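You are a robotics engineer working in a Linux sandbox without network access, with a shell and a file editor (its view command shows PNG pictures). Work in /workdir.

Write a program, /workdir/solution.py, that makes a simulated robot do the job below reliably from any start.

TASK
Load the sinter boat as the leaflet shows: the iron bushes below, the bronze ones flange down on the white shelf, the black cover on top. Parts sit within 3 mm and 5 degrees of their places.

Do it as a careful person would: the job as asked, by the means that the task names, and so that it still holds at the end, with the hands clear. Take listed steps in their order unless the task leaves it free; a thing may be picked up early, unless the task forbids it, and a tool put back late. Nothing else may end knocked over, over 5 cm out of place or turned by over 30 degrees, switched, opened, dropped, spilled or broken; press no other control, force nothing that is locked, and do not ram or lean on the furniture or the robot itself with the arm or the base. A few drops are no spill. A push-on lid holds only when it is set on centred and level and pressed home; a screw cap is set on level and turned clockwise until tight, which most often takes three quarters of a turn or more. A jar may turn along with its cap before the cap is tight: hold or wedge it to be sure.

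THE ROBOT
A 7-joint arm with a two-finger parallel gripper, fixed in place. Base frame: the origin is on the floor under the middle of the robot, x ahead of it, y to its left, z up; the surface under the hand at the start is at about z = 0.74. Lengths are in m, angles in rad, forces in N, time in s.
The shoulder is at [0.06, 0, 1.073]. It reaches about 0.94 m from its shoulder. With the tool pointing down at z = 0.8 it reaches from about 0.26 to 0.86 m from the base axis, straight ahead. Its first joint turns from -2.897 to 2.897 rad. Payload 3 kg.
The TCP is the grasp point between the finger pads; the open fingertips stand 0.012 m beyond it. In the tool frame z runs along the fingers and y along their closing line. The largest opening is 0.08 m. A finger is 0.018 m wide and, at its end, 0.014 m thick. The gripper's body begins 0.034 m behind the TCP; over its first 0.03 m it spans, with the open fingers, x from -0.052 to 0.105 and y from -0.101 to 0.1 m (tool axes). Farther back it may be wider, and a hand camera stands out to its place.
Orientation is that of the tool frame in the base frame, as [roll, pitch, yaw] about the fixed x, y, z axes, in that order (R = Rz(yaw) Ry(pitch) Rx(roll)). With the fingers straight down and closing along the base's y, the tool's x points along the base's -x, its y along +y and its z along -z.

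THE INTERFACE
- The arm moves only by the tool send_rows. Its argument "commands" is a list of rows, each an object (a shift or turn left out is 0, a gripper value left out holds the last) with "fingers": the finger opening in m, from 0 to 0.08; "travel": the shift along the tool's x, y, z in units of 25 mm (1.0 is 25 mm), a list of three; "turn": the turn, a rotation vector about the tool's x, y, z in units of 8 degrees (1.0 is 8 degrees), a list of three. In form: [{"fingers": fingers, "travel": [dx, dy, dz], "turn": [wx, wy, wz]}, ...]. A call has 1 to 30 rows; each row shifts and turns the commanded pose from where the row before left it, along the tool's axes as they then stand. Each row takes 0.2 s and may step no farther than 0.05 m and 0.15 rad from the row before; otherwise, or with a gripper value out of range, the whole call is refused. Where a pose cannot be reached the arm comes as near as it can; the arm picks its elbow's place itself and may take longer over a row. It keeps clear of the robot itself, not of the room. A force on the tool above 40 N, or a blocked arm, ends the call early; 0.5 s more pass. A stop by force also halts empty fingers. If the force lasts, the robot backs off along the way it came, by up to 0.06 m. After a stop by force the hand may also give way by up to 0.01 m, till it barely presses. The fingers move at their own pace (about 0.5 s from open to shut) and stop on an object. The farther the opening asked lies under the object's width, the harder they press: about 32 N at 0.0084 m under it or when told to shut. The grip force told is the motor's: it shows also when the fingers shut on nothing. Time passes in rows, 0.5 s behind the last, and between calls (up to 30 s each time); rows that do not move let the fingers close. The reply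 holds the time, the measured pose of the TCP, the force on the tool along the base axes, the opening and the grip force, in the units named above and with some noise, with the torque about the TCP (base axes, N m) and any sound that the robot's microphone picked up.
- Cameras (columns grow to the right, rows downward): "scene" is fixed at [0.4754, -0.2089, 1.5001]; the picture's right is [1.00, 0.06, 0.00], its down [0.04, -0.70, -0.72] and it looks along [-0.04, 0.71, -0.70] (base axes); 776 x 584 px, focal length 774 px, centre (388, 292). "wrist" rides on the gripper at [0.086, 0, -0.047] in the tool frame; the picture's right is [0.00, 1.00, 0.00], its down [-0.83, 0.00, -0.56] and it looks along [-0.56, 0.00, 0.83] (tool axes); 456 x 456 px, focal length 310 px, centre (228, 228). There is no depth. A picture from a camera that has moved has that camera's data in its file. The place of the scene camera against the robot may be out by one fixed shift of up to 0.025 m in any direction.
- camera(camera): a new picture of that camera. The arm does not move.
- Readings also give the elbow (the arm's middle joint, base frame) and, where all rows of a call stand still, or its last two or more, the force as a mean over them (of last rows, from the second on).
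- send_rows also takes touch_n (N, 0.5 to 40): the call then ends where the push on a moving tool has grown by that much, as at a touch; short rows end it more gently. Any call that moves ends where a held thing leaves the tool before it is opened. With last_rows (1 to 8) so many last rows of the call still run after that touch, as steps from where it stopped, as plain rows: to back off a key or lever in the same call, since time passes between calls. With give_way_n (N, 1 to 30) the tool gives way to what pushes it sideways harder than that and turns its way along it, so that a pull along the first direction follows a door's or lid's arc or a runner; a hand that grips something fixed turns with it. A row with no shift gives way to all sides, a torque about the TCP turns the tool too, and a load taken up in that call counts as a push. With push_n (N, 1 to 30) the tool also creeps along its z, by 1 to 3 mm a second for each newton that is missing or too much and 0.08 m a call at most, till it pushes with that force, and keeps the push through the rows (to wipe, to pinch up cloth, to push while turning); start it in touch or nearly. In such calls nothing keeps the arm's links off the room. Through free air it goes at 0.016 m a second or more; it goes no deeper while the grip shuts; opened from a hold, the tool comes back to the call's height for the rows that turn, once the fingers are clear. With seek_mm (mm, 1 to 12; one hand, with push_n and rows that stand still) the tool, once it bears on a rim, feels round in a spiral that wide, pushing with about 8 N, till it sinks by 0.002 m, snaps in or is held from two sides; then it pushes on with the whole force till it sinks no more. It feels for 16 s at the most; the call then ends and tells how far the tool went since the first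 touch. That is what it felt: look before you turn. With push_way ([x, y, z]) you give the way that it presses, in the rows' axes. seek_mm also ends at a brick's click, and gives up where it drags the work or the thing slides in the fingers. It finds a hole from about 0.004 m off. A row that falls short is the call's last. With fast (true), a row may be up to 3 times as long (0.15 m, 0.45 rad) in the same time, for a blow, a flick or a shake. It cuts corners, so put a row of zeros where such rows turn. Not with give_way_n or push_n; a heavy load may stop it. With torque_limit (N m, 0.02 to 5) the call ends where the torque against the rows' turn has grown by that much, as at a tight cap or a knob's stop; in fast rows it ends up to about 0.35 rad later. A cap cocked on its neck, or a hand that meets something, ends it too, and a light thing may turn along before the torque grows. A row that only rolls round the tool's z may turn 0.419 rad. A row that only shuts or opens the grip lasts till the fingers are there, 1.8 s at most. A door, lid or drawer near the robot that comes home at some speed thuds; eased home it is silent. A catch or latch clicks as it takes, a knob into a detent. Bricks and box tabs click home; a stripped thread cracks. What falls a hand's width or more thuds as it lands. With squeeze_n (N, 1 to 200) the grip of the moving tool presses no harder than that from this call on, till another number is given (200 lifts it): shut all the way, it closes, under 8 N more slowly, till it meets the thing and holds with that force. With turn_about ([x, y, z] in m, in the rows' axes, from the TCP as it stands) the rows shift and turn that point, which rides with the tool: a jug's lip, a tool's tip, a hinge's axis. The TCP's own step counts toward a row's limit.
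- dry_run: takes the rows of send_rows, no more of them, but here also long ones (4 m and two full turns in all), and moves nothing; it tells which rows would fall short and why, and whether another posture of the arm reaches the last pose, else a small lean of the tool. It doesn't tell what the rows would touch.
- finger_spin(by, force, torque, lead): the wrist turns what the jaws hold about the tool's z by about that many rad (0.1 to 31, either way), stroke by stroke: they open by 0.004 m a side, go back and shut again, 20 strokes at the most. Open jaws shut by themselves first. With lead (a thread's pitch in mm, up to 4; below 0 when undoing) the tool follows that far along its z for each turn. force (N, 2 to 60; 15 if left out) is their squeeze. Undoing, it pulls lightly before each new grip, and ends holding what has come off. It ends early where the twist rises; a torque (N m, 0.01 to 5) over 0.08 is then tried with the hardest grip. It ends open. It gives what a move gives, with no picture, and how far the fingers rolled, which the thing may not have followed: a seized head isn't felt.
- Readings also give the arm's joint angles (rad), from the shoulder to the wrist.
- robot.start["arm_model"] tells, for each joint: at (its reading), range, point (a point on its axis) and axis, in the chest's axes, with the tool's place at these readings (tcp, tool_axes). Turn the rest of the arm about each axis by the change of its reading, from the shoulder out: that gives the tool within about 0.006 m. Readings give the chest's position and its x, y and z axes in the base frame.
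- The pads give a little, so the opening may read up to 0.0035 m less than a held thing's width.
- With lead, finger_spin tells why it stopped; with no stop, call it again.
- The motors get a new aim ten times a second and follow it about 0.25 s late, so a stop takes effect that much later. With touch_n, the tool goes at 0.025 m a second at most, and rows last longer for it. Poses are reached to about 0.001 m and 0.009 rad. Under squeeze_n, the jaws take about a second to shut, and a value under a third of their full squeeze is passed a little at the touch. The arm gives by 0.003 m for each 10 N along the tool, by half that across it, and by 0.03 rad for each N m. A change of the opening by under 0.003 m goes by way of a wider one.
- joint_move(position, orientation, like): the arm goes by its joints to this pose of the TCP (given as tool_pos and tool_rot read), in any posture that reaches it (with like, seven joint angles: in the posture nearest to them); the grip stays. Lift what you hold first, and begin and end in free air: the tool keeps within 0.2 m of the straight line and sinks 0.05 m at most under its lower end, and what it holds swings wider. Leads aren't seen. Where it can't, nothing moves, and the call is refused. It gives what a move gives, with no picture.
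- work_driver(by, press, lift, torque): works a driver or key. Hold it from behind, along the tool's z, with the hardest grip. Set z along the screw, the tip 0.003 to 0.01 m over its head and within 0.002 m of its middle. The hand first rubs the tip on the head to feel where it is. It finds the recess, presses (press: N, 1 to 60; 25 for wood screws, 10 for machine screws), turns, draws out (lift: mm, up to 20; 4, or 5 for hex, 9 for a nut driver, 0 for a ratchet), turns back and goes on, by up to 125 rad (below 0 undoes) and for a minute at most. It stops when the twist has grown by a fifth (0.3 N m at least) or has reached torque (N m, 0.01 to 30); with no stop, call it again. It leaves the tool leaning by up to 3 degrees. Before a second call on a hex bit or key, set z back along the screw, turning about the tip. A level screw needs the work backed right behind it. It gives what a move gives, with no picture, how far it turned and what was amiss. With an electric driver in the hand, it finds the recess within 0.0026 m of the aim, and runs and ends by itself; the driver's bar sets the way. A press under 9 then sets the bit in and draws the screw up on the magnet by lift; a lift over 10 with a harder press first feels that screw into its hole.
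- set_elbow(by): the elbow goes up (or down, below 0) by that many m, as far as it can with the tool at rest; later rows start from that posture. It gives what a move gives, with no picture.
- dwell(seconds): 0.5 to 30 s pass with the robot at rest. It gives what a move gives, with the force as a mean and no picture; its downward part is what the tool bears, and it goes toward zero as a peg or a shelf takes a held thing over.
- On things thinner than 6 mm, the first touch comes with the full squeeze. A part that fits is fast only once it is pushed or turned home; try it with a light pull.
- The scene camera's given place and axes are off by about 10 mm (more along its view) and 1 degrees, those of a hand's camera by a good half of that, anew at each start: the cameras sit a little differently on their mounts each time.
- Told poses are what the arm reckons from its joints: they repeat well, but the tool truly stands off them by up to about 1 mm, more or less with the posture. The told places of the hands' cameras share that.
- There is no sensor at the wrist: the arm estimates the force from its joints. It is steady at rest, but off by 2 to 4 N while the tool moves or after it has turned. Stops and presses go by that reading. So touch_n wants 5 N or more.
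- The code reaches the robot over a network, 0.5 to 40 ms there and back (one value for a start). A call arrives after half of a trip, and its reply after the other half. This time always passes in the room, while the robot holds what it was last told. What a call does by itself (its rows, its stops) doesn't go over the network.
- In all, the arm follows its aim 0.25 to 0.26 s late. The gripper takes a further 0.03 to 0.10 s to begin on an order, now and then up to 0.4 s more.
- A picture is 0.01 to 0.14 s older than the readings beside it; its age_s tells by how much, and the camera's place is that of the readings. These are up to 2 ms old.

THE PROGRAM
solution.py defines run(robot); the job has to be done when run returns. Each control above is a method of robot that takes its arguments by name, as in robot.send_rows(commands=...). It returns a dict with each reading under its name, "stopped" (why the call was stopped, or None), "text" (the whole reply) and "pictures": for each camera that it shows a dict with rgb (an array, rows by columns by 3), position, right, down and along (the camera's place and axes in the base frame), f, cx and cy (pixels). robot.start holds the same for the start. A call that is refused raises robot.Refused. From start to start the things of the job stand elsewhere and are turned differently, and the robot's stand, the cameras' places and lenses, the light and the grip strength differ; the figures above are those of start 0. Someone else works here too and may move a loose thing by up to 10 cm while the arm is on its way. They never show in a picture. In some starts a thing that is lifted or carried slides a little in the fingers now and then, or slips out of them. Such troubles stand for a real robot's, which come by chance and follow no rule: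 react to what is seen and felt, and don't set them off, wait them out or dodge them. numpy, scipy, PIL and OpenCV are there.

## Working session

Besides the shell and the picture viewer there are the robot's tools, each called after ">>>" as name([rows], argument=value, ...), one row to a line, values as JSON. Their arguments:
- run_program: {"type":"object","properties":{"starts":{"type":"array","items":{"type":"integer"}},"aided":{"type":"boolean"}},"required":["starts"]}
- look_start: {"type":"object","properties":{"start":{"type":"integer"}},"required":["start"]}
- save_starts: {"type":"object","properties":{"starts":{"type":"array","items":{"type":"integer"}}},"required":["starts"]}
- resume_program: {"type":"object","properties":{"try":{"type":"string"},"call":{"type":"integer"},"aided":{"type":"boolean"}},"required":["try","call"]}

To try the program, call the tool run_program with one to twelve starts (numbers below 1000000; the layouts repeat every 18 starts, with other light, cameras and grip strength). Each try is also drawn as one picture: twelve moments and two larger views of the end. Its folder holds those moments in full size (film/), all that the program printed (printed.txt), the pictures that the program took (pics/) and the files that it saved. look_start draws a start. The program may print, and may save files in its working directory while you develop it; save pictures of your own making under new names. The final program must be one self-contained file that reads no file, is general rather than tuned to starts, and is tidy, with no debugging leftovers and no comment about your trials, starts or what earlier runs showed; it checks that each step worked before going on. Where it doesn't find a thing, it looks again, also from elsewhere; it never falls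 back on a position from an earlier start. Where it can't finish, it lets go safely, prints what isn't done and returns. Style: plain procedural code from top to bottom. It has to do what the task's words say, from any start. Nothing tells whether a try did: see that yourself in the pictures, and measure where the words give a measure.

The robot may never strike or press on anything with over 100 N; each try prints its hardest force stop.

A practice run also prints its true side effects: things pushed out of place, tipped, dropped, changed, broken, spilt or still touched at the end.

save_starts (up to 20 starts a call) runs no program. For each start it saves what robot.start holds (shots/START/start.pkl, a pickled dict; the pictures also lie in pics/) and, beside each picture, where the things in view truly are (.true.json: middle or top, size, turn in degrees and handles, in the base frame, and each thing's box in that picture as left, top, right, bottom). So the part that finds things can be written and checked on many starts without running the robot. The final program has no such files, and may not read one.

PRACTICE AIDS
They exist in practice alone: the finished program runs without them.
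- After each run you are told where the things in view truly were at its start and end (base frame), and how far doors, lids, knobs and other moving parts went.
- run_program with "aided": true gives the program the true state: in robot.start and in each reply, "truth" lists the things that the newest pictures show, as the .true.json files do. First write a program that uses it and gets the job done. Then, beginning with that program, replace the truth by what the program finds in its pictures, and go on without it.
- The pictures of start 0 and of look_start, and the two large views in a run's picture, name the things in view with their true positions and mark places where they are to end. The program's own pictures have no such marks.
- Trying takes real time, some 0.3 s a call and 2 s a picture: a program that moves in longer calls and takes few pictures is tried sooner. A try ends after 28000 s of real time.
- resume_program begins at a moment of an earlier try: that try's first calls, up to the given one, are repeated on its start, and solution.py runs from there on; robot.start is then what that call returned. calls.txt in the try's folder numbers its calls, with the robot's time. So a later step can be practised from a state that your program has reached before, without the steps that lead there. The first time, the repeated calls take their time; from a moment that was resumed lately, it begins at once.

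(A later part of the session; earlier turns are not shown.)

```bash
cd /workdir; ls; wc -l src/*.py; cat build.sh; cat src/a_head.py src/b_shapes.py
```

```text
__pycache__
brief.py
build.sh
dev.py
devwrap.py
events.py
lying.pkl
mkresume.py
p_drag.py
p_flip.py
p_go.py
p_rec.py
p_seek.py
p_stress.py
p_tip.py
par.sh
pics
probe.py
runs
shots
slips.py
solution.py
src
src_v1
src_v2
src_v3
src_v4
start0
t1.py
t10.py
t11.py
t12.py
t13.py
t14.py
t15.py
t16.py
t17.py
t18.py
t19.py
t2.py
t20.py
t21.py
t22.py
t23.py
t24.py
t25.py
t26.py
t27.py
t28.py
t29.py
t3.py
t30.py
t31.py
t32.py
t33.py
t34.py
t35.py
t36.py
t37.py
t4.py
t5.py
t6.py
t7.py
t8.py
t9.py
v
   14 src/a_head.py
   49 src/b_shapes.py
  162 src/c_geom.py
  235 src/d_fit.py
  303 src/e_find.py
  188 src/f_arm.py
  345 src/g_plan.py
  208 src/h_look.py
  389 src/i_job.py
 1893 total
#!/bin/bash
# usage: build.sh final | dev | probe file
cd /workdir
case $1 in
 final) cat src/[a-z]_*.py > solution.py;;
 dev) cat src/[a-z]_*.py devwrap.py > solution.py;;
 probe) cat src/[a-z]_*.py $2 devwrap.py > solution.py;;
esac
python3 -m py_compile solution.py
"""Load the sinter boat: iron bushes, props, shelf, bronze bushes, props, cover.

Every thing is a dict with its kind, the middle of its foot (pos) and its axes (rot).
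Things are found by colour in the hand camera's pictures and measured by fitting the
edges of their known shapes. Grasps are chosen with a model of the hand and the arm.
"""
import functools
import itertools

import cv2
import numpy as np
from scipy.optimize import least_squares
from scipy.spatial.transform import Rotation

# ---------------------------------------------------------------- shapes (m)

TABLE = 0.74
UP = np.array([0.0, 0.0, 1.0])
PITCH = 0.046
END = 0.088
BASE_TOP = 0.016
PLATE = 0.008
SHOULDER = 0.044
SHELF_TOP = BASE_TOP + SHOULDER + PLATE

# rods: x, y, bottom, top, radius;  blocks: x, y, bottom, top, half length, half width;
# rings (mouths of holes): x, y, z, radius, and the way they face along z.
# Rods and blocks end where their chamfers begin, for that is where their edges show.
SHAPES = {
    "iron": {
        "rods": [(0, 0, 0.0008, 0.0272, 0.012)],
        "rings": [(0, 0, 0.0272, 0.006, 1), (0, 0, 0.0008, 0.006, -1)]},
    "bronze": {
        "rods": [(0, 0, 0, 0.004, 0.016), (0, 0, 0.004, 0.0212, 0.010)],
        "rings": [(0, 0, 0.0212, 0.006, 1), (0, 0, 0.0008, 0.006, -1)]},
    "prop": {
        "rods": [(0, 0, 0, 0.0435, 0.011), (0, 0, 0.0435, 0.059, 0.005)],
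        "rings": [(0, 0, 0, 0.006, -1)]},
    "shelf": {
        "blocks": [(0, 0, 0, PLATE, 0.105, 0.027)],
        "rods": [(x, 0, PLATE, 0.0185, 0.0053) for x in (-PITCH, 0, PITCH)],
        "rings": [(x, 0, PLATE, 0.0057, 1) for x in (-END, END)]},
    "cover": {
        "blocks": [(0, 0, 0, PLATE, 0.105, 0.027)],
        "rings": [(x, 0, PLATE, 0.0057, 1) for x in (-END, END)]},
    "boat": {
        "blocks": [(0, 0, 0, 0.0154, 0.105, 0.045)],
        "rods": [(x, 0, 0.0154, 0.0301, 0.0054) for x in (-PITCH, 0, PITCH)]
        + [(x, 0, 0.0154, 0.0242, 0.005) for x in (-END, END)]},
    "fixture": {"blocks": [(0, 0, 0, 0.004, 0.125, 0.065)]
                + [(x, y, 0.004, 0.012, 0.019, 0.014) for x in (-0.095, 0.095) for y in (-0.04, 0.04)]},
    "tray": {"blocks": [(0, 0, 0, 0.006, 0.085, 0.1225)]},
    "rest": {"blocks": [(x, 0, 0, 0.014, 0.006, 0.075) for x in (-0.055, 0.055)]
             + [(0, 0, 0, 0.005, 0.049, 0.01)]},
    "leaflet": {"blocks": [(0, 0.15, -0.13, 0, 0.21, 0.15)]},
}
LEAFLET_SLOPE = np.radians(62)
ROUND = ("iron", "bronze", "prop")
FLAT = ("shelf", "cover")
COUNT = {"shelf": 1, "cover": 1, "tray": 1, "rest": 1, "prop": 4, "bronze": 3, "iron": 3}
# height of each part's middle over its foot
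MIDDLE = {"iron": 0.014, "bronze": 0.009, "prop": 0.025, "shelf": 0.004, "cover": 0.004}
```

```bash
cd /workdir; cat src/i_job.py
```

```text
# ---------------------------------------------------------------- the job

# kind, place along the boat, height of its foot over the boat's, and length of the peg that it goes over
STEPS = ([("iron", x, BASE_TOP, 0.016) for x in (0, -PITCH, PITCH)]
         + [("prop", x, BASE_TOP, 0.010) for x in (-END, END)]
         + [("shelf", 0, BASE_TOP + SHOULDER, 0.016)]
         + [("bronze", x, SHELF_TOP, 0.012) for x in (0, -PITCH, PITCH)]
         + [("prop", x, SHELF_TOP, 0.008) for x in (-END, END)]
         + [("cover", 0, SHELF_TOP + SHOULDER, 0.016)])
HOVER = 0.055
PATIENCE = 24  # attempts in a row that may pass without the load growing


def place_of(step):
    boat = world["fixed"][0]
    return thing(step[0], at(boat, [step[1], 0, step[2]]), boat["rot"])


def steps_left():
    return [step for step in STEPS if not any(body["step"] == step for body in world["loaded"])]


def sits_at(body, place):
    off = body["pos"] - place["pos"]
    return (body["kind"] == place["kind"] and norm(off[:2]) < 0.0035 and abs(off[2]) < 0.0025
            and lean(body) < (0.08 if body["kind"] in ROUND else 0.025))


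def bearers(place):
    """The things whose pegs or spigots the part at this place goes over."""
    if place["pos"][2] < TABLE + 0.03:
        return world["fixed"][:1]
    if place["kind"] == "bronze":
        return [body for body in world["loaded"] if body["kind"] == "shelf"]
    return [body for body in world["loaded"] if body["kind"] == "prop"
            and 0.03 < (place["pos"] - body["pos"])[2] < 0.06
            and (place["kind"] in FLAT or norm((place["pos"] - body["pos"])[:2]) < 0.02)]


def centred(point, place):
    """A peg's middle, drawn toward the place by a part of the play, so that the stack stays plumb."""
    point = np.r_[point[:2], place["pos"][2]]
    off = place["pos"] - point
    return point + 0.5 * off / max(1, norm(off) / 0.0014)


def sight_peg(step):
    """Where the foot of the held bush or prop belongs, from its peg as it is now seen."""
    place, hover = place_of(step), arm["aim"]
    bearer = bearers(place)[0]
    seen = refit(bearer, check_grip(), things(bearer))
    if seen["score"] < 0.4:
        straight(shifted(hover, -0.025 * unit(hover["rot"][:, 0] * [1, 1, 0])))
        seen = highest([seen, refit(bearer, check_grip(), things(bearer))])
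        straight(hover)
    if seen["score"] < 0.3:
        raise Trouble("the peg is not to be seen")
    way = seen["rot"][:, 0] * np.sign(seen["rot"][:, 0] @ place["rot"][:, 0])
    return centred(seen["pos"] + (0 if bearer["kind"] == "prop" else step[1]) * way, place)


def sight_spigots(step):
    """The place of a plate, from its two spigots, each seen from above."""
    place = place_of(step)
    rot = place["rot"] @ about_z(np.pi) @ DOWN
    ends = []
    for prop in sorted(bearers(place), key=lambda prop: prop["pos"] @ rot[:, 0]):
        go(pose(prop["pos"] + (SHOULDER + 0.07) * UP - 0.05 * rot[:, 0], rot), 0.08)
        seen = refit(prop, snap(), things(prop))
        if seen["score"] < 0.3:
            raise Trouble("a spigot is not to be seen")
        ends.append(seen["pos"])
    return thing(step[0], centred(np.mean(ends, 0), place), about_z(heading(ends[1] - ends[0])))


def loose_parts(*kinds):
    return [body for body in world["loose"] if body["kind"] in kinds]


def choose(kind, place):
    """The part of that kind that is easiest to take, and a way to take it."""
    for shift in (0.15, -0.15, 0.0):
        if not loose_parts(kind):
            search_everywhere(shift)
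    if not loose_parts(kind):
        raise Hopeless("no %s was found" % kind)
    options = [(part, plan_grasp(part, place)) for part in loose_parts(kind)]
    return min(options, key=lambda option: (option[1]["cost"] if option[1] else 99) - option[0]["score"])


def strays():
    """The loose parts that lie on the boat or are hemmed in, the highest first."""
    boat = world["fixed"][0]
    found = [part for part in loose_parts(*MIDDLE) if part.get("hemmed")
             or (np.abs(within(boat, at(part, rims(part["kind"])))[:, :2]) < [0.105, 0.04]).all(1).any()]
    return sorted(found, key=lambda part: -middle(part)[2])


def count_the_seated():
    """Counts as loaded the loose parts that sit at a place still to be filled."""
    for step in steps_left():
        place = place_of(step)
        for part in [part for part in loose_parts(step[0]) if sits_at(part, place)][:1]:
            forget(part)
            world["loaded"].append(dict(part, pos=np.r_[part["pos"][:2], place["pos"][2]], step=step))


def remeasure(part, views):
    """Brings the part's pose up to date; tells how far it lies from what was thought."""
    found = measure(part, views)
    if not found:
        forget(part)
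        ghosts.append(middle(part))
        raise Trouble("the %s is not where it was" % part["kind"])
    others = things(part)
    level = floor_under(middle(found), others)
    if lean(found) < 0.02 and abs(found["pos"][2] - level) < 0.003:
        found = thing(found["kind"], np.r_[found["pos"][:2], level], about_z(heading(found["rot"][:, 0])))
        found = refit(found, views[-1], others)
    off = norm(middle(found) - middle(part))
    part.update(found)
    return off


def approach(part, plan, place):
    """Measures the part closely and brings the hand over it; tells how to take it, or None."""
    arm["site"] = part["pos"]
    spin = to_polar(plan["tool"])[3] if plan else np.pi
    views = [look_at(middle(part), 0.2 if part["kind"] in ROUND else 0.25, spin, fingers=0.08)]
    seen = refit(part, views[0], things(part), 0.006)
    if plan and seen["score"] > 0.5 and lean(part) < 0.03:
        part.update(seen)
    else:
        views.append(look_at(middle(part), 0.2, spin, views))
        remeasure(part, views)
    sure = False
    for _ in range(4):
        plan = plan_grasp(part, place)
        if not plan:
            return None
        go(shifted(plan["tool"], HOVER * UP), plan["opening"])
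        if sure:
            return plan
        views.append(snap())
        sure = remeasure(part, views) < 0.004
    raise Trouble("the pictures of the %s do not agree" % part["kind"])


def holding():
    return bool(arm["held"]) and arm["opening"] > 0.012


def take(part, plan):
    """Lowers the open hand over the part, shuts it, and draws the part out from under any plate."""
    if feel(plan["tool"]) > 0.003:
        snags.append(plan["tool"])
        raise Trouble("the hand touched something on its way down")
    grip = grip_on(arm["tool"], carried(plan["tool"], plan["grip"]))
    set_fingers(0.0)
    if not -0.005 < arm["opening"] - plan["width"] < 0.003:
        snags.append(plan["tool"])
        ghosts.append(middle(part))
        raise Trouble("the fingers did not shut on the %s" % part["kind"])
    forget(part)
    grip["pos"][1] = plan["grip"]["pos"][1]
    arm["held"] = dict(plan["grip"], pos=grip["pos"])
    if plan["aside"].any():
        straight(shifted(arm["aim"], plan["aside"]), 0.01)


def check_grip():
    """Looks at the held part and takes account of where it sits in the fingers; gives the view."""
    view = snap()
    tool, views = view["tool"], [dict(view, margin=0.0005)]
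    part = carried(tool, arm["held"])
    slid = slide_onto(part, views, np.outer(np.arange(-0.012, 0, 0.0004), UP))[0]
    from_the_side = norm(unit(camera(view)["pos"] - middle(part))[:2]) > 0.45
    if from_the_side and agreement(slid, views) > agreement(part, views) + 0.1:
        part = slid
    if part["kind"] in FLAT:
        part = fit(part, views, (0.002, 0.0001, 0.002, 0.001, 0.1, 0.001), (), WIDE, tool["rot"])
    arm["held"] = grip_on(tool, part)
    return dict(view, held=part)


def opened(by):
    return round(min(0.08, arm["opening"] + by), 3)


def let_go(by=0.01):
    """Opens the fingers by that much and lifts the hand clear."""
    arm["held"] = None
    set_fingers(opened(by))
    rise(HOVER)


def set_down():
    """Stands the held part on a free spot of the table, from where it can be taken anew."""
    tool = plan_set_down(arm["held"], opened(0.025))
    go(shifted(tool, 0.03 * UP))
    arm["site"] = tool["pos"]
    feel(shifted(tool, -0.012 * UP), 6)
    if not holding():
        raise Trouble("the part has slipped out")
    part = carried(arm["tool"], arm["held"])
    if lean(part) < 0.5:
        part = thing(part["kind"], np.r_[part["pos"][:2], TABLE], about_z(heading(part["rot"][:, 0])))
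    world["loose"].append(dict(part, score=1.0))
    let_go(0.025)


def lower_over_peg(place, peg):
    """Lowers the held part to its seat; where it meets the peg's top, lifts it and tries round about."""
    tool = tool_for(arm["held"], place)
    straight(shifted(tool, (peg + 0.009) * UP))
    for k in range(7):
        trial = shifted(tool, about_z(k * 2 * np.pi / 3 + k // 4 * np.pi / 3) @ [0.0024 if k else 0, 0, 0])
        straight(shifted(trial, (peg + 0.005) * UP))
        feel(shifted(trial, -0.006 * UP))
        if 0.002 < (arm["tool"]["pos"] - tool["pos"])[2] < peg - 0.002:
            feel(shifted(trial, -0.002 * UP), 14)
        if not holding():
            raise Trouble("the part has slipped out")
        if (arm["tool"]["pos"] - tool["pos"])[2] < min(0.006, peg - 0.0035):
            return
        straight(shifted(trial, (peg + 0.005) * UP))
    raise Trouble("the %s does not go over its peg" % place["kind"])


def check_seat(step, place):
    """Sees that the part just let go sits at its place, and counts it as loaded."""
    views = [snap()]
    seen = refit(place, views[0], things())
    proof = seen
    if step[0] in FLAT:
        views.append(look_at(middle(place), 0.25, unlike=views, fingers=0.08))
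        proof = best_of([fit(seen, views, FREE, things(), WIDE)], views, things())
    if proof["score"] < 0.4 or not sits_at(proof, place):
        raise Trouble("the %s does not sit at its place" % step[0])
    world["loaded"].append(dict(seen, step=step))


def seat(step, place):
    """Carries the held part to its place, sets it over its peg and lets go."""
    kind, _, _, peg = step
    plan = plan_place(arm["held"], place, opened(0.01))
    if not plan:
        return set_down()
    arm["site"] = place["pos"]
    place = carried(plan[1], arm["held"])
    go(shifted(plan[1], (peg + 0.025) * UP))
    if kind in ROUND:
        place["pos"] = sight_peg(step)
    else:
        check_grip()
    lower_over_peg(place, peg)
    let_go()
    check_seat(step, place)


def put_aside(part):
    """Moves a part to a free spot of the table; tells whether there was a way to take it."""
    plan = approach(part, plan_grasp(part), None)
    if plan:
        take(part, plan)
        set_down()
    return bool(plan)


def slide_free(plate):
    """Slides a plate to where the fingers can get round it; tells whether there was a way."""
    plan = plan_slide(plate)
    if plan:
        first, shift, options = plan
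        go(shifted(first, HOVER * UP), 0.0)
        if feel(first) > 0.003:
            raise Trouble("the hand touched something on its way down")
        send([first] * 3 + between(first, shifted(first, shift), 0.004), **options)
        plate["pos"] = plate["pos"] + (arm["tool"]["pos"] - first["pos"]) * [1, 1, 0]
        rise(HOVER)
        search(plate["pos"])
    return bool(plan)


def make_room(part):
    """Clears the way to a part that cannot be taken: slides it, moves a neighbour or the top of the stack."""
    if part["kind"] in FLAT and slide_free(part):
        return
    neighbours = [other for other in loose_parts(*MIDDLE) if other is not part and gap(other, middle(part)) < 0.07]
    neighbours.sort(key=lambda other: gap(other, middle(part)))
    stack = sorted(world["loaded"], key=lambda body: STEPS.index(body["step"]))
    part["hemmed"] = bool(plan_grasp(part, None, neighbours + stack))
    if not part["hemmed"] or not any(map(put_aside, neighbours + stack[-1:])):
        raise Trouble("there is no way to take the %s" % part["kind"])


def bushes_sit(place):
    """Whether the bushes that the plate at this place will cover are seen on their pegs."""
    view = look_at(place["pos"] - 0.02 * UP, 0.22, EASY_SPIN, fingers=0.08)
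    seen = [(refit(part, view, things(part)), place_of(part["step"]))
            for part in world["loaded"] if part["kind"] in ("iron", "bronze") and not covered(part)]
    return all(part["score"] > 0.4 and sits_at(part, peg) for part, peg in seen)


def load(step):
    """One attempt at a step; whatever lies astray is cleared away first."""
    place, astray = place_of(step), strays()
    arm["site"] = place["pos"]
    if step[0] in FLAT and not astray:
        if not bushes_sit(place):
            search(place["pos"])
            count_the_seated()
            if steps_left()[0] != step or strays():
                return
        place = sight_spigots(step)
    if astray:
        part = astray[0]
        place = place if len(astray) == 1 and part["kind"] == step[0] and step[0] in ROUND else None
        plan = plan_grasp(part, place)
    else:
        part, plan = choose(step[0], place)
    plan = approach(part, plan, place)
    if not plan:
        return make_room(part)
    take(part, plan)
    if plan["direct"]:
        seat(step, place)
    else:
        set_down()


def recover():
    """Puts down what is still held, lifts the hand clear and finds out where the parts now are."""
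    site = arm["tool"]["pos"] if arm["held"] and not holding() else arm["site"]
    if holding():
        rise(0.025)
        set_down()
    else:
        let_go()
    search(site)
    if any(map(missing, MIDDLE)):
        search(world["fixed"][0]["pos"])
    if any(map(missing, MIDDLE)):
        search_everywhere(0.0)
    count_the_seated()


def load_the_boat():
    """Does the steps in their order; after a trouble, looks at what has happened and goes on from there."""
    troubled, fewest, attempts = False, len(STEPS), 0
    while steps_left() and attempts < PATIENCE:
        attempts += 1
        try:
            if troubled:
                recover()
                troubled = False
            else:
                load(steps_left()[0])
        except Trouble as trouble:
            print("Trouble:", trouble)
            troubled = True
        if len(steps_left()) < fewest:
            fewest, attempts = len(steps_left()), 0


def withdraw():
    """Sets down whatever is still held, right where it is, and lifts the open hand clear."""
    try:
        if holding():
            feel(shifted(arm["tool"], (TABLE - arm["tool"]["pos"][2]) * UP))
            let_go()
        go(arm["home"], 0.08)
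    except Trouble as trouble:
        print("The hand stays where it is:", trouble)


def run(robot):
    connect(robot)
    try:
        find_the_work()
        load_the_boat()
    except Hopeless as reason:
        print("Giving up:", reason)
    withdraw()
    if steps_left():
        print("Not done:", ", ".join(step[0] for step in steps_left()))
    else:
        print("Done: all twelve parts were seen at their places.")
```

```bash
cd /workdir; cat src/c_geom.py src/d_fit.py
```

```text
# ---------------------------------------------------------------- geometry


def turn(vector):
    """Rotation matrix of a rotation vector."""
    return cv2.Rodrigues(np.array(vector, float))[0]


def about_z(angle):
    return turn([0, 0, angle])


def turn_between(a, b):
    """Rotation vector, in base axes, that takes orientation a to orientation b."""
    return Rotation.from_matrix(b @ a.T).as_rotvec()


def norm(v):
    v = np.asarray(v)
    return np.sqrt(np.einsum("...i,...i", v, v))


def unit(v):
    return v / np.maximum(norm(v), 1e-12)[..., None]


def wrap(angle):
    return (angle + np.pi) % (2 * np.pi) - np.pi


def heading(v):
    return np.arctan2(v[1], v[0])


def axes_along(z):
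    """Axes whose z lies along the given direction."""
    z = unit(np.array(z, float))
    x = unit(np.cross([0, 1, 0] if abs(z[1]) < 0.9 else [1, 0, 0], z))
    return np.column_stack([x, np.cross(z, x), z])


def thing(kind, pos, rot=None):
    return {"kind": kind, "pos": np.array(pos, float),
            "rot": np.eye(3) if rot is None else np.array(rot, float)}


def pose(pos, rot):
    return {"pos": np.array(pos, float), "rot": np.array(rot, float)}


def shifted(body, by):
    return dict(body, pos=body["pos"] + by)


def at(body, local):
    """Points given in a body's axes, in the base frame."""
    return body["pos"] + np.asarray(local, float) @ body["rot"].T


def within(body, points):
    """Points given in the base frame, in a body's axes."""
    return (np.asarray(points, float) - body["pos"]) @ body["rot"]


def lean(body):
    return np.arccos(np.clip(body["rot"][2, 2], -1, 1))


def middle(body):
    return at(body, [0, 0, MIDDLE[body["kind"]]])


def solids(kind, which):
    return SHAPES[kind].get(which, [])


def crosses_box(start, way, low, high):
    """Which of the segments from start to start + way pass through the box."""
    way = np.where(np.abs(way) < 1e-9, 1e-9, way)
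    a, b = (low - start) / way, (high - start) / way
    return np.maximum(np.minimum(a, b).max(-1), 0) < np.minimum(np.maximum(a, b).min(-1), 1)


def hidden_by(body, points, eye, skin):
    """Which points the body, shrunk by skin, hides from the eye."""
    start = within(body, points)
    way = within(body, eye) - start
    hidden = np.zeros(len(points), bool)
    for x, y, z0, z1, hx, hy in solids(body["kind"], "blocks"):
        hidden |= crosses_box(start, way, np.array([x - hx, y - hy, z0]) + skin,
                              np.array([x + hx, y + hy, z1]) - skin)
    climb = np.where(np.abs(way[:, 2]) < 1e-9, 1e-9, way[:, 2])
    for x, y, z0, z1, radius in solids(body["kind"], "rods"):
        a, b = (z0 + skin - start[:, 2]) / climb, (z1 - skin - start[:, 2]) / climb
        first, last = np.maximum(np.minimum(a, b), 0), np.minimum(np.maximum(a, b), 1)
        flat, along = start[:, :2] - [x, y], way[:, :2]
        nearest = -(flat * along).sum(1) / np.maximum((along * along).sum(1), 1e-12)
        nearest = np.minimum(np.maximum(nearest, first), last)
        hidden |= (first < last) & (norm(flat + nearest[:, None] * along) < radius - skin)
    return hidden


def outside(excess):
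    """Signed distance to a box, from how far a point lies beyond each pair of its faces."""
    return norm(np.maximum(excess, 0)) + np.minimum(excess.max(-1), 0)


def gap(body, points, pegs=True):
    """Signed distance of each point to the body, with or without its pegs."""
    local = within(body, points)
    gaps = [outside(np.abs(local - [x, y, (z0 + z1) / 2]) - [hx, hy, (z1 - z0) / 2])
            for x, y, z0, z1, hx, hy in solids(body["kind"], "blocks")]
    gaps += [outside(np.stack([norm(local[..., :2] - [x, y]) - radius,
                               np.abs(local[..., 2] - (z0 + z1) / 2) - (z1 - z0) / 2], -1))
             for x, y, z0, z1, radius in solids(body["kind"], "rods") if pegs or radius > 0.006]
    return np.min(gaps, 0)


@functools.lru_cache(maxsize=None)
def rims(kind):
    """Points along a shape's edges and round its rods, in its own axes."""
    points, t = [], np.arange(16) * np.pi / 8
    for x, y, z0, z1, radius in solids(kind, "rods"):
        for z in np.linspace(z0, z1, int((z1 - z0) / 0.009) + 2):
            points.append(np.column_stack([x + radius * np.cos(t), y + radius * np.sin(t), z + 0 * t]))
    for x, y, z0, z1, hx, hy in solids(kind, "blocks"):
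        corners = [(x - hx, y - hy), (x + hx, y - hy), (x + hx, y + hy), (x - hx, y + hy)]
        for a, b in zip(corners, corners[1:] + corners[:1]):
            for z in (z0, z1) if kind in FLAT else (z1,):
                points.append(np.linspace(a + (z,), b + (z,), int(norm(np.subtract(a, b)) / 0.006) + 2))
    return np.concatenate(points)


def floor_under(point, others):
    """The height of the flat top, of the table or a thing, that lies under a point."""
    tops = [TABLE]
    for body in others:
        x, y, _ = within(body, point)
        tops += [at(body, [x, y, z1])[2] for bx, by, _, z1, hx, hy in solids(body["kind"], "blocks")
                 if abs(x - bx) < hx and abs(y - by) < hy and lean(body) < 0.1]
    return max(top for top in tops if top < point[2] or top == TABLE)


@functools.lru_cache(maxsize=64)
def hand_boxes(opening):
    """The hand as boxes (low corner, high corner) in tool axes; the fingers come first."""
    h = opening / 2
    boxes = []
    for inner, outer, half, z0, z1 in ((h, h + 0.015, 0.0095, -0.009, 0.012),
                                       (h + 0.006, h + 0.021, 0.011, -0.018, -0.009),
                                       (h + 0.010, h + 0.027, 0.012, -0.034, -0.018)):
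        boxes.append([(-half, inner, z0), (half, outer, z1)])
        boxes.append([(-half, -outer, z0), (half, -inner, z1)])
    boxes += [[(-0.021, -0.102, -0.060), (0.021, 0.102, -0.034)],
              [(-0.031, -0.104, -0.110), (0.031, 0.104, -0.060)],
              [(-0.053, -0.019, -0.086), (-0.028, 0.019, -0.044)],
              [(0.074, -0.016, -0.088), (0.112, 0.016, -0.050)],
              [(0.028, -0.008, -0.102), (0.080, 0.008, -0.070)],
              [(-0.046, -0.090, -0.160), (0.046, 0.090, -0.110)],
              [(-0.070, -0.070, -0.300), (0.070, 0.070, -0.160)]]
    return np.array(boxes)

# ---------------------------------------------------------------- fitting shapes to pictures

# The correction to the hand camera's given place and axes, found by calibrate().
mount = {"shift": np.zeros(3), "turn": np.eye(3)}


def make_view(picture, opening=0.0):
    """A picture with its camera's data, in tones that also bring out dark edges and those of colour."""
    rgb = picture["rgb"].astype(np.float32)
    grey = cv2.GaussianBlur(16 * np.sqrt(rgb + 4).mean(-1), (0, 0), 0.6)
    warmth = cv2.GaussianBlur(220 * np.log((rgb[..., 0] + 15) / (rgb[..., 2] + 15)), (0, 0), 1.4)
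    tone = np.dstack([grey, warmth])
    gx, gy = (cv2.Sobel(tone, cv2.CV_32F, *order, scale=1 / 8) for order in ((1, 0), (0, 1)))
    grain = np.median(np.sqrt((gx * gx + gy * gy).sum(-1)))
    slant = np.dstack([(gx * gx - gy * gy).sum(-1), 2 * (gx * gy).sum(-1)])
    return {"rgb": rgb, "tone": tone, "slant": cv2.GaussianBlur(slant, (0, 0), 0.8),
            "faint": max(2.0, 2 * grain),
            "given_pos": np.array(picture["position"], float),
            "given_rot": np.column_stack([picture[k] for k in ("right", "down", "along")]),
            "f": picture["f"], "centre": np.array([picture["cx"], picture["cy"]]) - 0.5,
            "tool": None, "opening": opening, "held": None}


def camera(view):
    if view["tool"] is None:
        return {"pos": view["given_pos"], "rot": view["given_rot"]}
    return {"pos": view["given_pos"] + view["given_rot"] @ mount["shift"],
            "rot": view["given_rot"] @ mount["turn"]}


def project(view, points):
    local = within(camera(view), points)
    return view["centre"] + view["f"] * local[..., :2] / np.maximum(local[..., 2:], 1e-3)


def zoom(view, point):
    """Pixels to the metre at a point."""
    return view["f"] / norm(camera(view)["pos"] - point)


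def at_height(view, pixels, z):
    """Where the rays through the pixels meet the level z."""
    eye = camera(view)
    flat = (np.asarray(pixels, float) - view["centre"]) / view["f"]
    rays = np.concatenate([flat, np.ones(flat.shape[:-1] + (1,))], -1) @ eye["rot"].T
    return eye["pos"] + rays * (z - eye["pos"][2]) / np.minimum(rays[..., 2:], -1e-3)


def sample(image, pixels):
    flat = np.asarray(pixels, np.float32).reshape(-1, 2)
    padded = np.zeros((-(-len(flat) // 1024) * 1024, 2), np.float32)
    padded[:len(flat)] = flat
    values = cv2.remap(image, padded.reshape(-1, 1024, 2), None, cv2.INTER_LINEAR,
                       borderMode=cv2.BORDER_REPLICATE)
    return values.reshape(len(padded), -1)[:len(flat)].reshape(pixels.shape[:-1] + image.shape[2:])


def in_sight(view, points, others=()):
    """Which points lie in the picture, clear of the fingers, their load and the other things."""
    pixels = project(view, points)
    size = np.array(view["rgb"].shape[1::-1])
    seen = ((pixels > 3) & (pixels < size - 4)).all(-1)
    eye = camera(view)["pos"]
    if not seen.any():
        return seen
    if view["tool"] is not None:
        margin = view.get("margin", 0.0015)
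        start = within(view["tool"], points)
        way = within(view["tool"], eye) - start
        fingers = hand_boxes(view["opening"])[:6, :, None]
        seen &= ~crosses_box(start, way, fingers[:, 0] - margin, fingers[:, 1] + margin).any(0)
    centre = points.mean(0)
    spread, ray = norm(points - centre).max(), unit(eye - centre)
    for other in others:
        to_other = other["pos"] - centre
        size = 0.065 if other["kind"] in ROUND else 0.37 if other["kind"] == "leaflet" else 0.15
        if norm(to_other - ray * max(to_other @ ray, 0)) < spread + size:
            seen &= ~hidden_by(other, points, eye, 0.0003)
    return seen


def edges(kind, eye, step):
    """Points and directions along a shape's edges and outline, seen from eye (own axes)."""
    points, ways = [], []

    def line(a, b):
        a, b = np.array(a), np.array(b)
        length = norm(b - a)
        n = int(min(max(length / step, 1), 40))
        points.append(a + ((np.arange(n) + 0.5) / n)[:, None] * (b - a))
        ways.append(np.ones((n, 1)) * (b - a) / length)

    def ring(x, y, z, radius):
        n = int(min(max(2 * np.pi * radius / step, 10), 60))
        t = np.arange(n) * 2 * np.pi / n
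        points.append(np.column_stack([x + radius * np.cos(t), y + radius * np.sin(t), z + 0 * t]))
        ways.append(np.column_stack([-np.sin(t), np.cos(t), 0 * t]))

    for x, y, z0, z1, radius in solids(kind, "rods"):
        ring(x, y, z0, radius)
        ring(x, y, z1, radius)
        to_eye = eye[:2] - [x, y]
        if norm(to_eye) > 1.5 * radius:
            for side in (-1, 1):
                t = heading(to_eye) + side * np.arccos(radius / norm(to_eye))
                rim = [x + radius * np.cos(t), y + radius * np.sin(t)]
                line(rim + [z0], rim + [z1])
    for x, y, z, radius, facing in solids(kind, "rings"):
        if (eye[2] - z) * facing > 0.25 * norm(eye - [x, y, z]):
            ring(x, y, z, radius)
    for x, y, z0, z1, hx, hy in solids(kind, "blocks"):
        corners = [(x - hx, y - hy), (x + hx, y - hy), (x + hx, y + hy), (x - hx, y + hy)]
        for a, b in zip(corners, corners[1:] + corners[:1]):
            line(a + (z1,), b + (z1,))
    return np.concatenate(points), np.concatenate(ways)


def outline(view, body, others=(), pixels_apart=3.0):
    """The body's edge points that the view shows: places, pixels, normals; and their share."""
    eye = camera(view)["pos"]
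    points, ways = edges(body["kind"], within(body, eye), pixels_apart / zoom(view, body["pos"]))
    points, ways = at(body, points), ways @ body["rot"].T
    facing = ~hidden_by(body, points, eye, 0.0002)
    seen = facing & in_sight(view, points, others)
    points, ways = points[seen], ways[seen]
    pixels = project(view, points)
    along = unit(project(view, points + 1e-4 * ways) - pixels)
    return points, pixels, along[:, ::-1] * [1, -1], seen.sum() / max(facing.sum(), 1)


def edge_offsets(view, pixels, normals, reach):
    """How far along each normal the likeliest edge lies, and how strong it is."""
    steps = np.arange(-reach - 1, reach + 1.01, 0.5)
    across = pixels[:, None] + steps[:, None] * normals[:, None]
    aside = (normals[:, ::-1] * [1, -1])[:, None]
    profile = sample(view["tone"], np.array([across - aside, across, across + aside])).mean(0)
    slope = norm(profile[:, 2:] - profile[:, :-2])
    left, peak, right = slope[:, :-2], slope[:, 1:-1], slope[:, 2:]
    merit = np.sqrt(peak) * np.exp(-0.5 * (steps[2:-2] / (0.7 * reach)) ** 2)
    merit = merit * ((peak >= left) & (peak > right))
    rows, best = np.arange(len(pixels)), merit.argmax(1)
    a, b, c = left[rows, best], peak[rows, best], right[rows, best]
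    fraction = np.clip(0.5 * (a - c) / np.minimum(a - 2 * b + c, -1e-6), -0.5, 0.5)
    strength = b * b / (b * b + 4 * view["faint"] ** 2) * (merit[rows, best] > 0)
    return steps[2:-2][best] + 0.5 * fraction, strength


def edge_along(view, pixels, normals):
    """From 0 to 1: how clearly an edge with that normal runs through each pixel."""
    double = np.column_stack([normals[:, 0] ** 2 - normals[:, 1] ** 2, 2 * normals.prod(1)])
    slant = sample(view["slant"], pixels)
    size = norm(slant)
    alike = np.maximum((slant * double).sum(-1) / (size + 1e-6), 0)
    return alike ** 2 * size / (size + view["faint"] ** 2)


def blockers(view, others):
    return list(others) + ([view["held"]] if view["held"] else [])


def fit(body, views, play, others=(), reaches=(5, 4, 3, 2, 1.5, 1.5), axes=np.eye(3)):
    """The body moved onto its edges in the views; play: its likely shifts and turns along axes."""
    first, body = body, dict(body)
    frame = np.kron(np.eye(2), axes)
    stiffness = frame @ np.diag(1 / np.square(play)) @ frame.T
    for reach in reaches:
        gone = np.r_[body["pos"] - first["pos"], turn_between(first["rot"], body["rot"])]
        left, right = stiffness.copy(), -stiffness @ gone
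        for view in views:
            points, pixels, normals, _ = outline(view, body, blockers(view, others))
            if len(points) < 8:
                continue
            offsets, strength = edge_offsets(view, pixels, normals, reach)
            eye = camera(view)
            local = within(eye, points)
            pull = np.column_stack([normals, -(normals * local[:, :2]).sum(1) / local[:, 2]])
            pull = (pull * view["f"] / local[:, 2:]) @ eye["rot"].T
            slopes = np.hstack([pull, np.cross(points - body["pos"], pull)])
            weight = strength / (1 + (offsets / (0.3 * reach)) ** 2) / (0.6 * reach) ** 2
            left += slopes.T @ (slopes * weight[:, None])
            right += slopes.T @ (offsets * weight)
        change = np.linalg.solve(left, right)
        body["pos"] = body["pos"] + change[:3]
        body["rot"] = turn(change[3:]) @ body["rot"]
    return body


def agreement(body, views, others=()):
    """From 0 to 1: how much of the body's outline lies on edges of the pictures."""
    total, count = 0.0, 12.0
    for view in views:
        points, pixels, normals, _ = outline(view, body, blockers(view, others), 2.0)
        if len(points):
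            offsets, strength = edge_offsets(view, pixels, normals, 2)
            close = np.exp(-0.5 * (offsets / (0.5 + 0.0005 * zoom(view, body["pos"]))) ** 2)
            total += (close * (strength > 0) * edge_along(view, pixels, normals)).sum()
            count += len(points)
    return total / count


def slide_onto(body, views, shifts, others=()):
    """The body moved by the shift that lays it best on the edges, and how well it lies."""
    total, count = np.zeros(len(shifts)), 12.0
    for view in views:
        points, _, normals, _ = outline(view, body, blockers(view, others), 4.0)
        if len(points):
            total += edge_along(view, project(view, points + shifts[:, None]), normals).sum(1)
            count += len(points)
    return shifted(body, shifts[total.argmax()]), total.max() / count


def grid(span, step, heights=(0.0,)):
    line = np.arange(-span, span + step / 2, step)
    return np.stack(np.meshgrid(line, line, heights), -1).reshape(-1, 3)


def calibrate(boat, views, seen_boats):
    """Fits the camera's mount and the boat to where each view, on its own, shows the boat."""
    marks = [(x, 0, 0.03) for x in (-END, 0, END)]
    marks += [(x, y, BASE_TOP) for x in (-0.08, 0, 0.08) for y in (-0.04, 0.04)]
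    pixels = [project(view, at(seen, marks)) for view, seen in zip(views, seen_boats)]
    shown = [in_sight(view, at(seen, marks)) for view, seen in zip(views, seen_boats)]

    def placed(x):
        mount["shift"], mount["turn"] = x[:3], turn(x[3:6])
        return thing("boat", boat["pos"] + x[6:9], turn(x[9:]) @ boat["rot"])

    def misses(x):
        points = at(placed(x), marks)
        off = [(project(v, points) - p)[s].ravel() for v, p, s in zip(views, pixels, shown)]
        return np.concatenate(off + [0.5 * x / ([0.01] * 3 + [0.02] * 3 + [1, 1, 0.00002, 0.002, 0.002, 1])])

    best = least_squares(misses, np.zeros(12), x_scale=0.01, loss="soft_l1")
    return placed(best.x), np.sqrt(np.mean(best.fun[:-12] ** 2))
```

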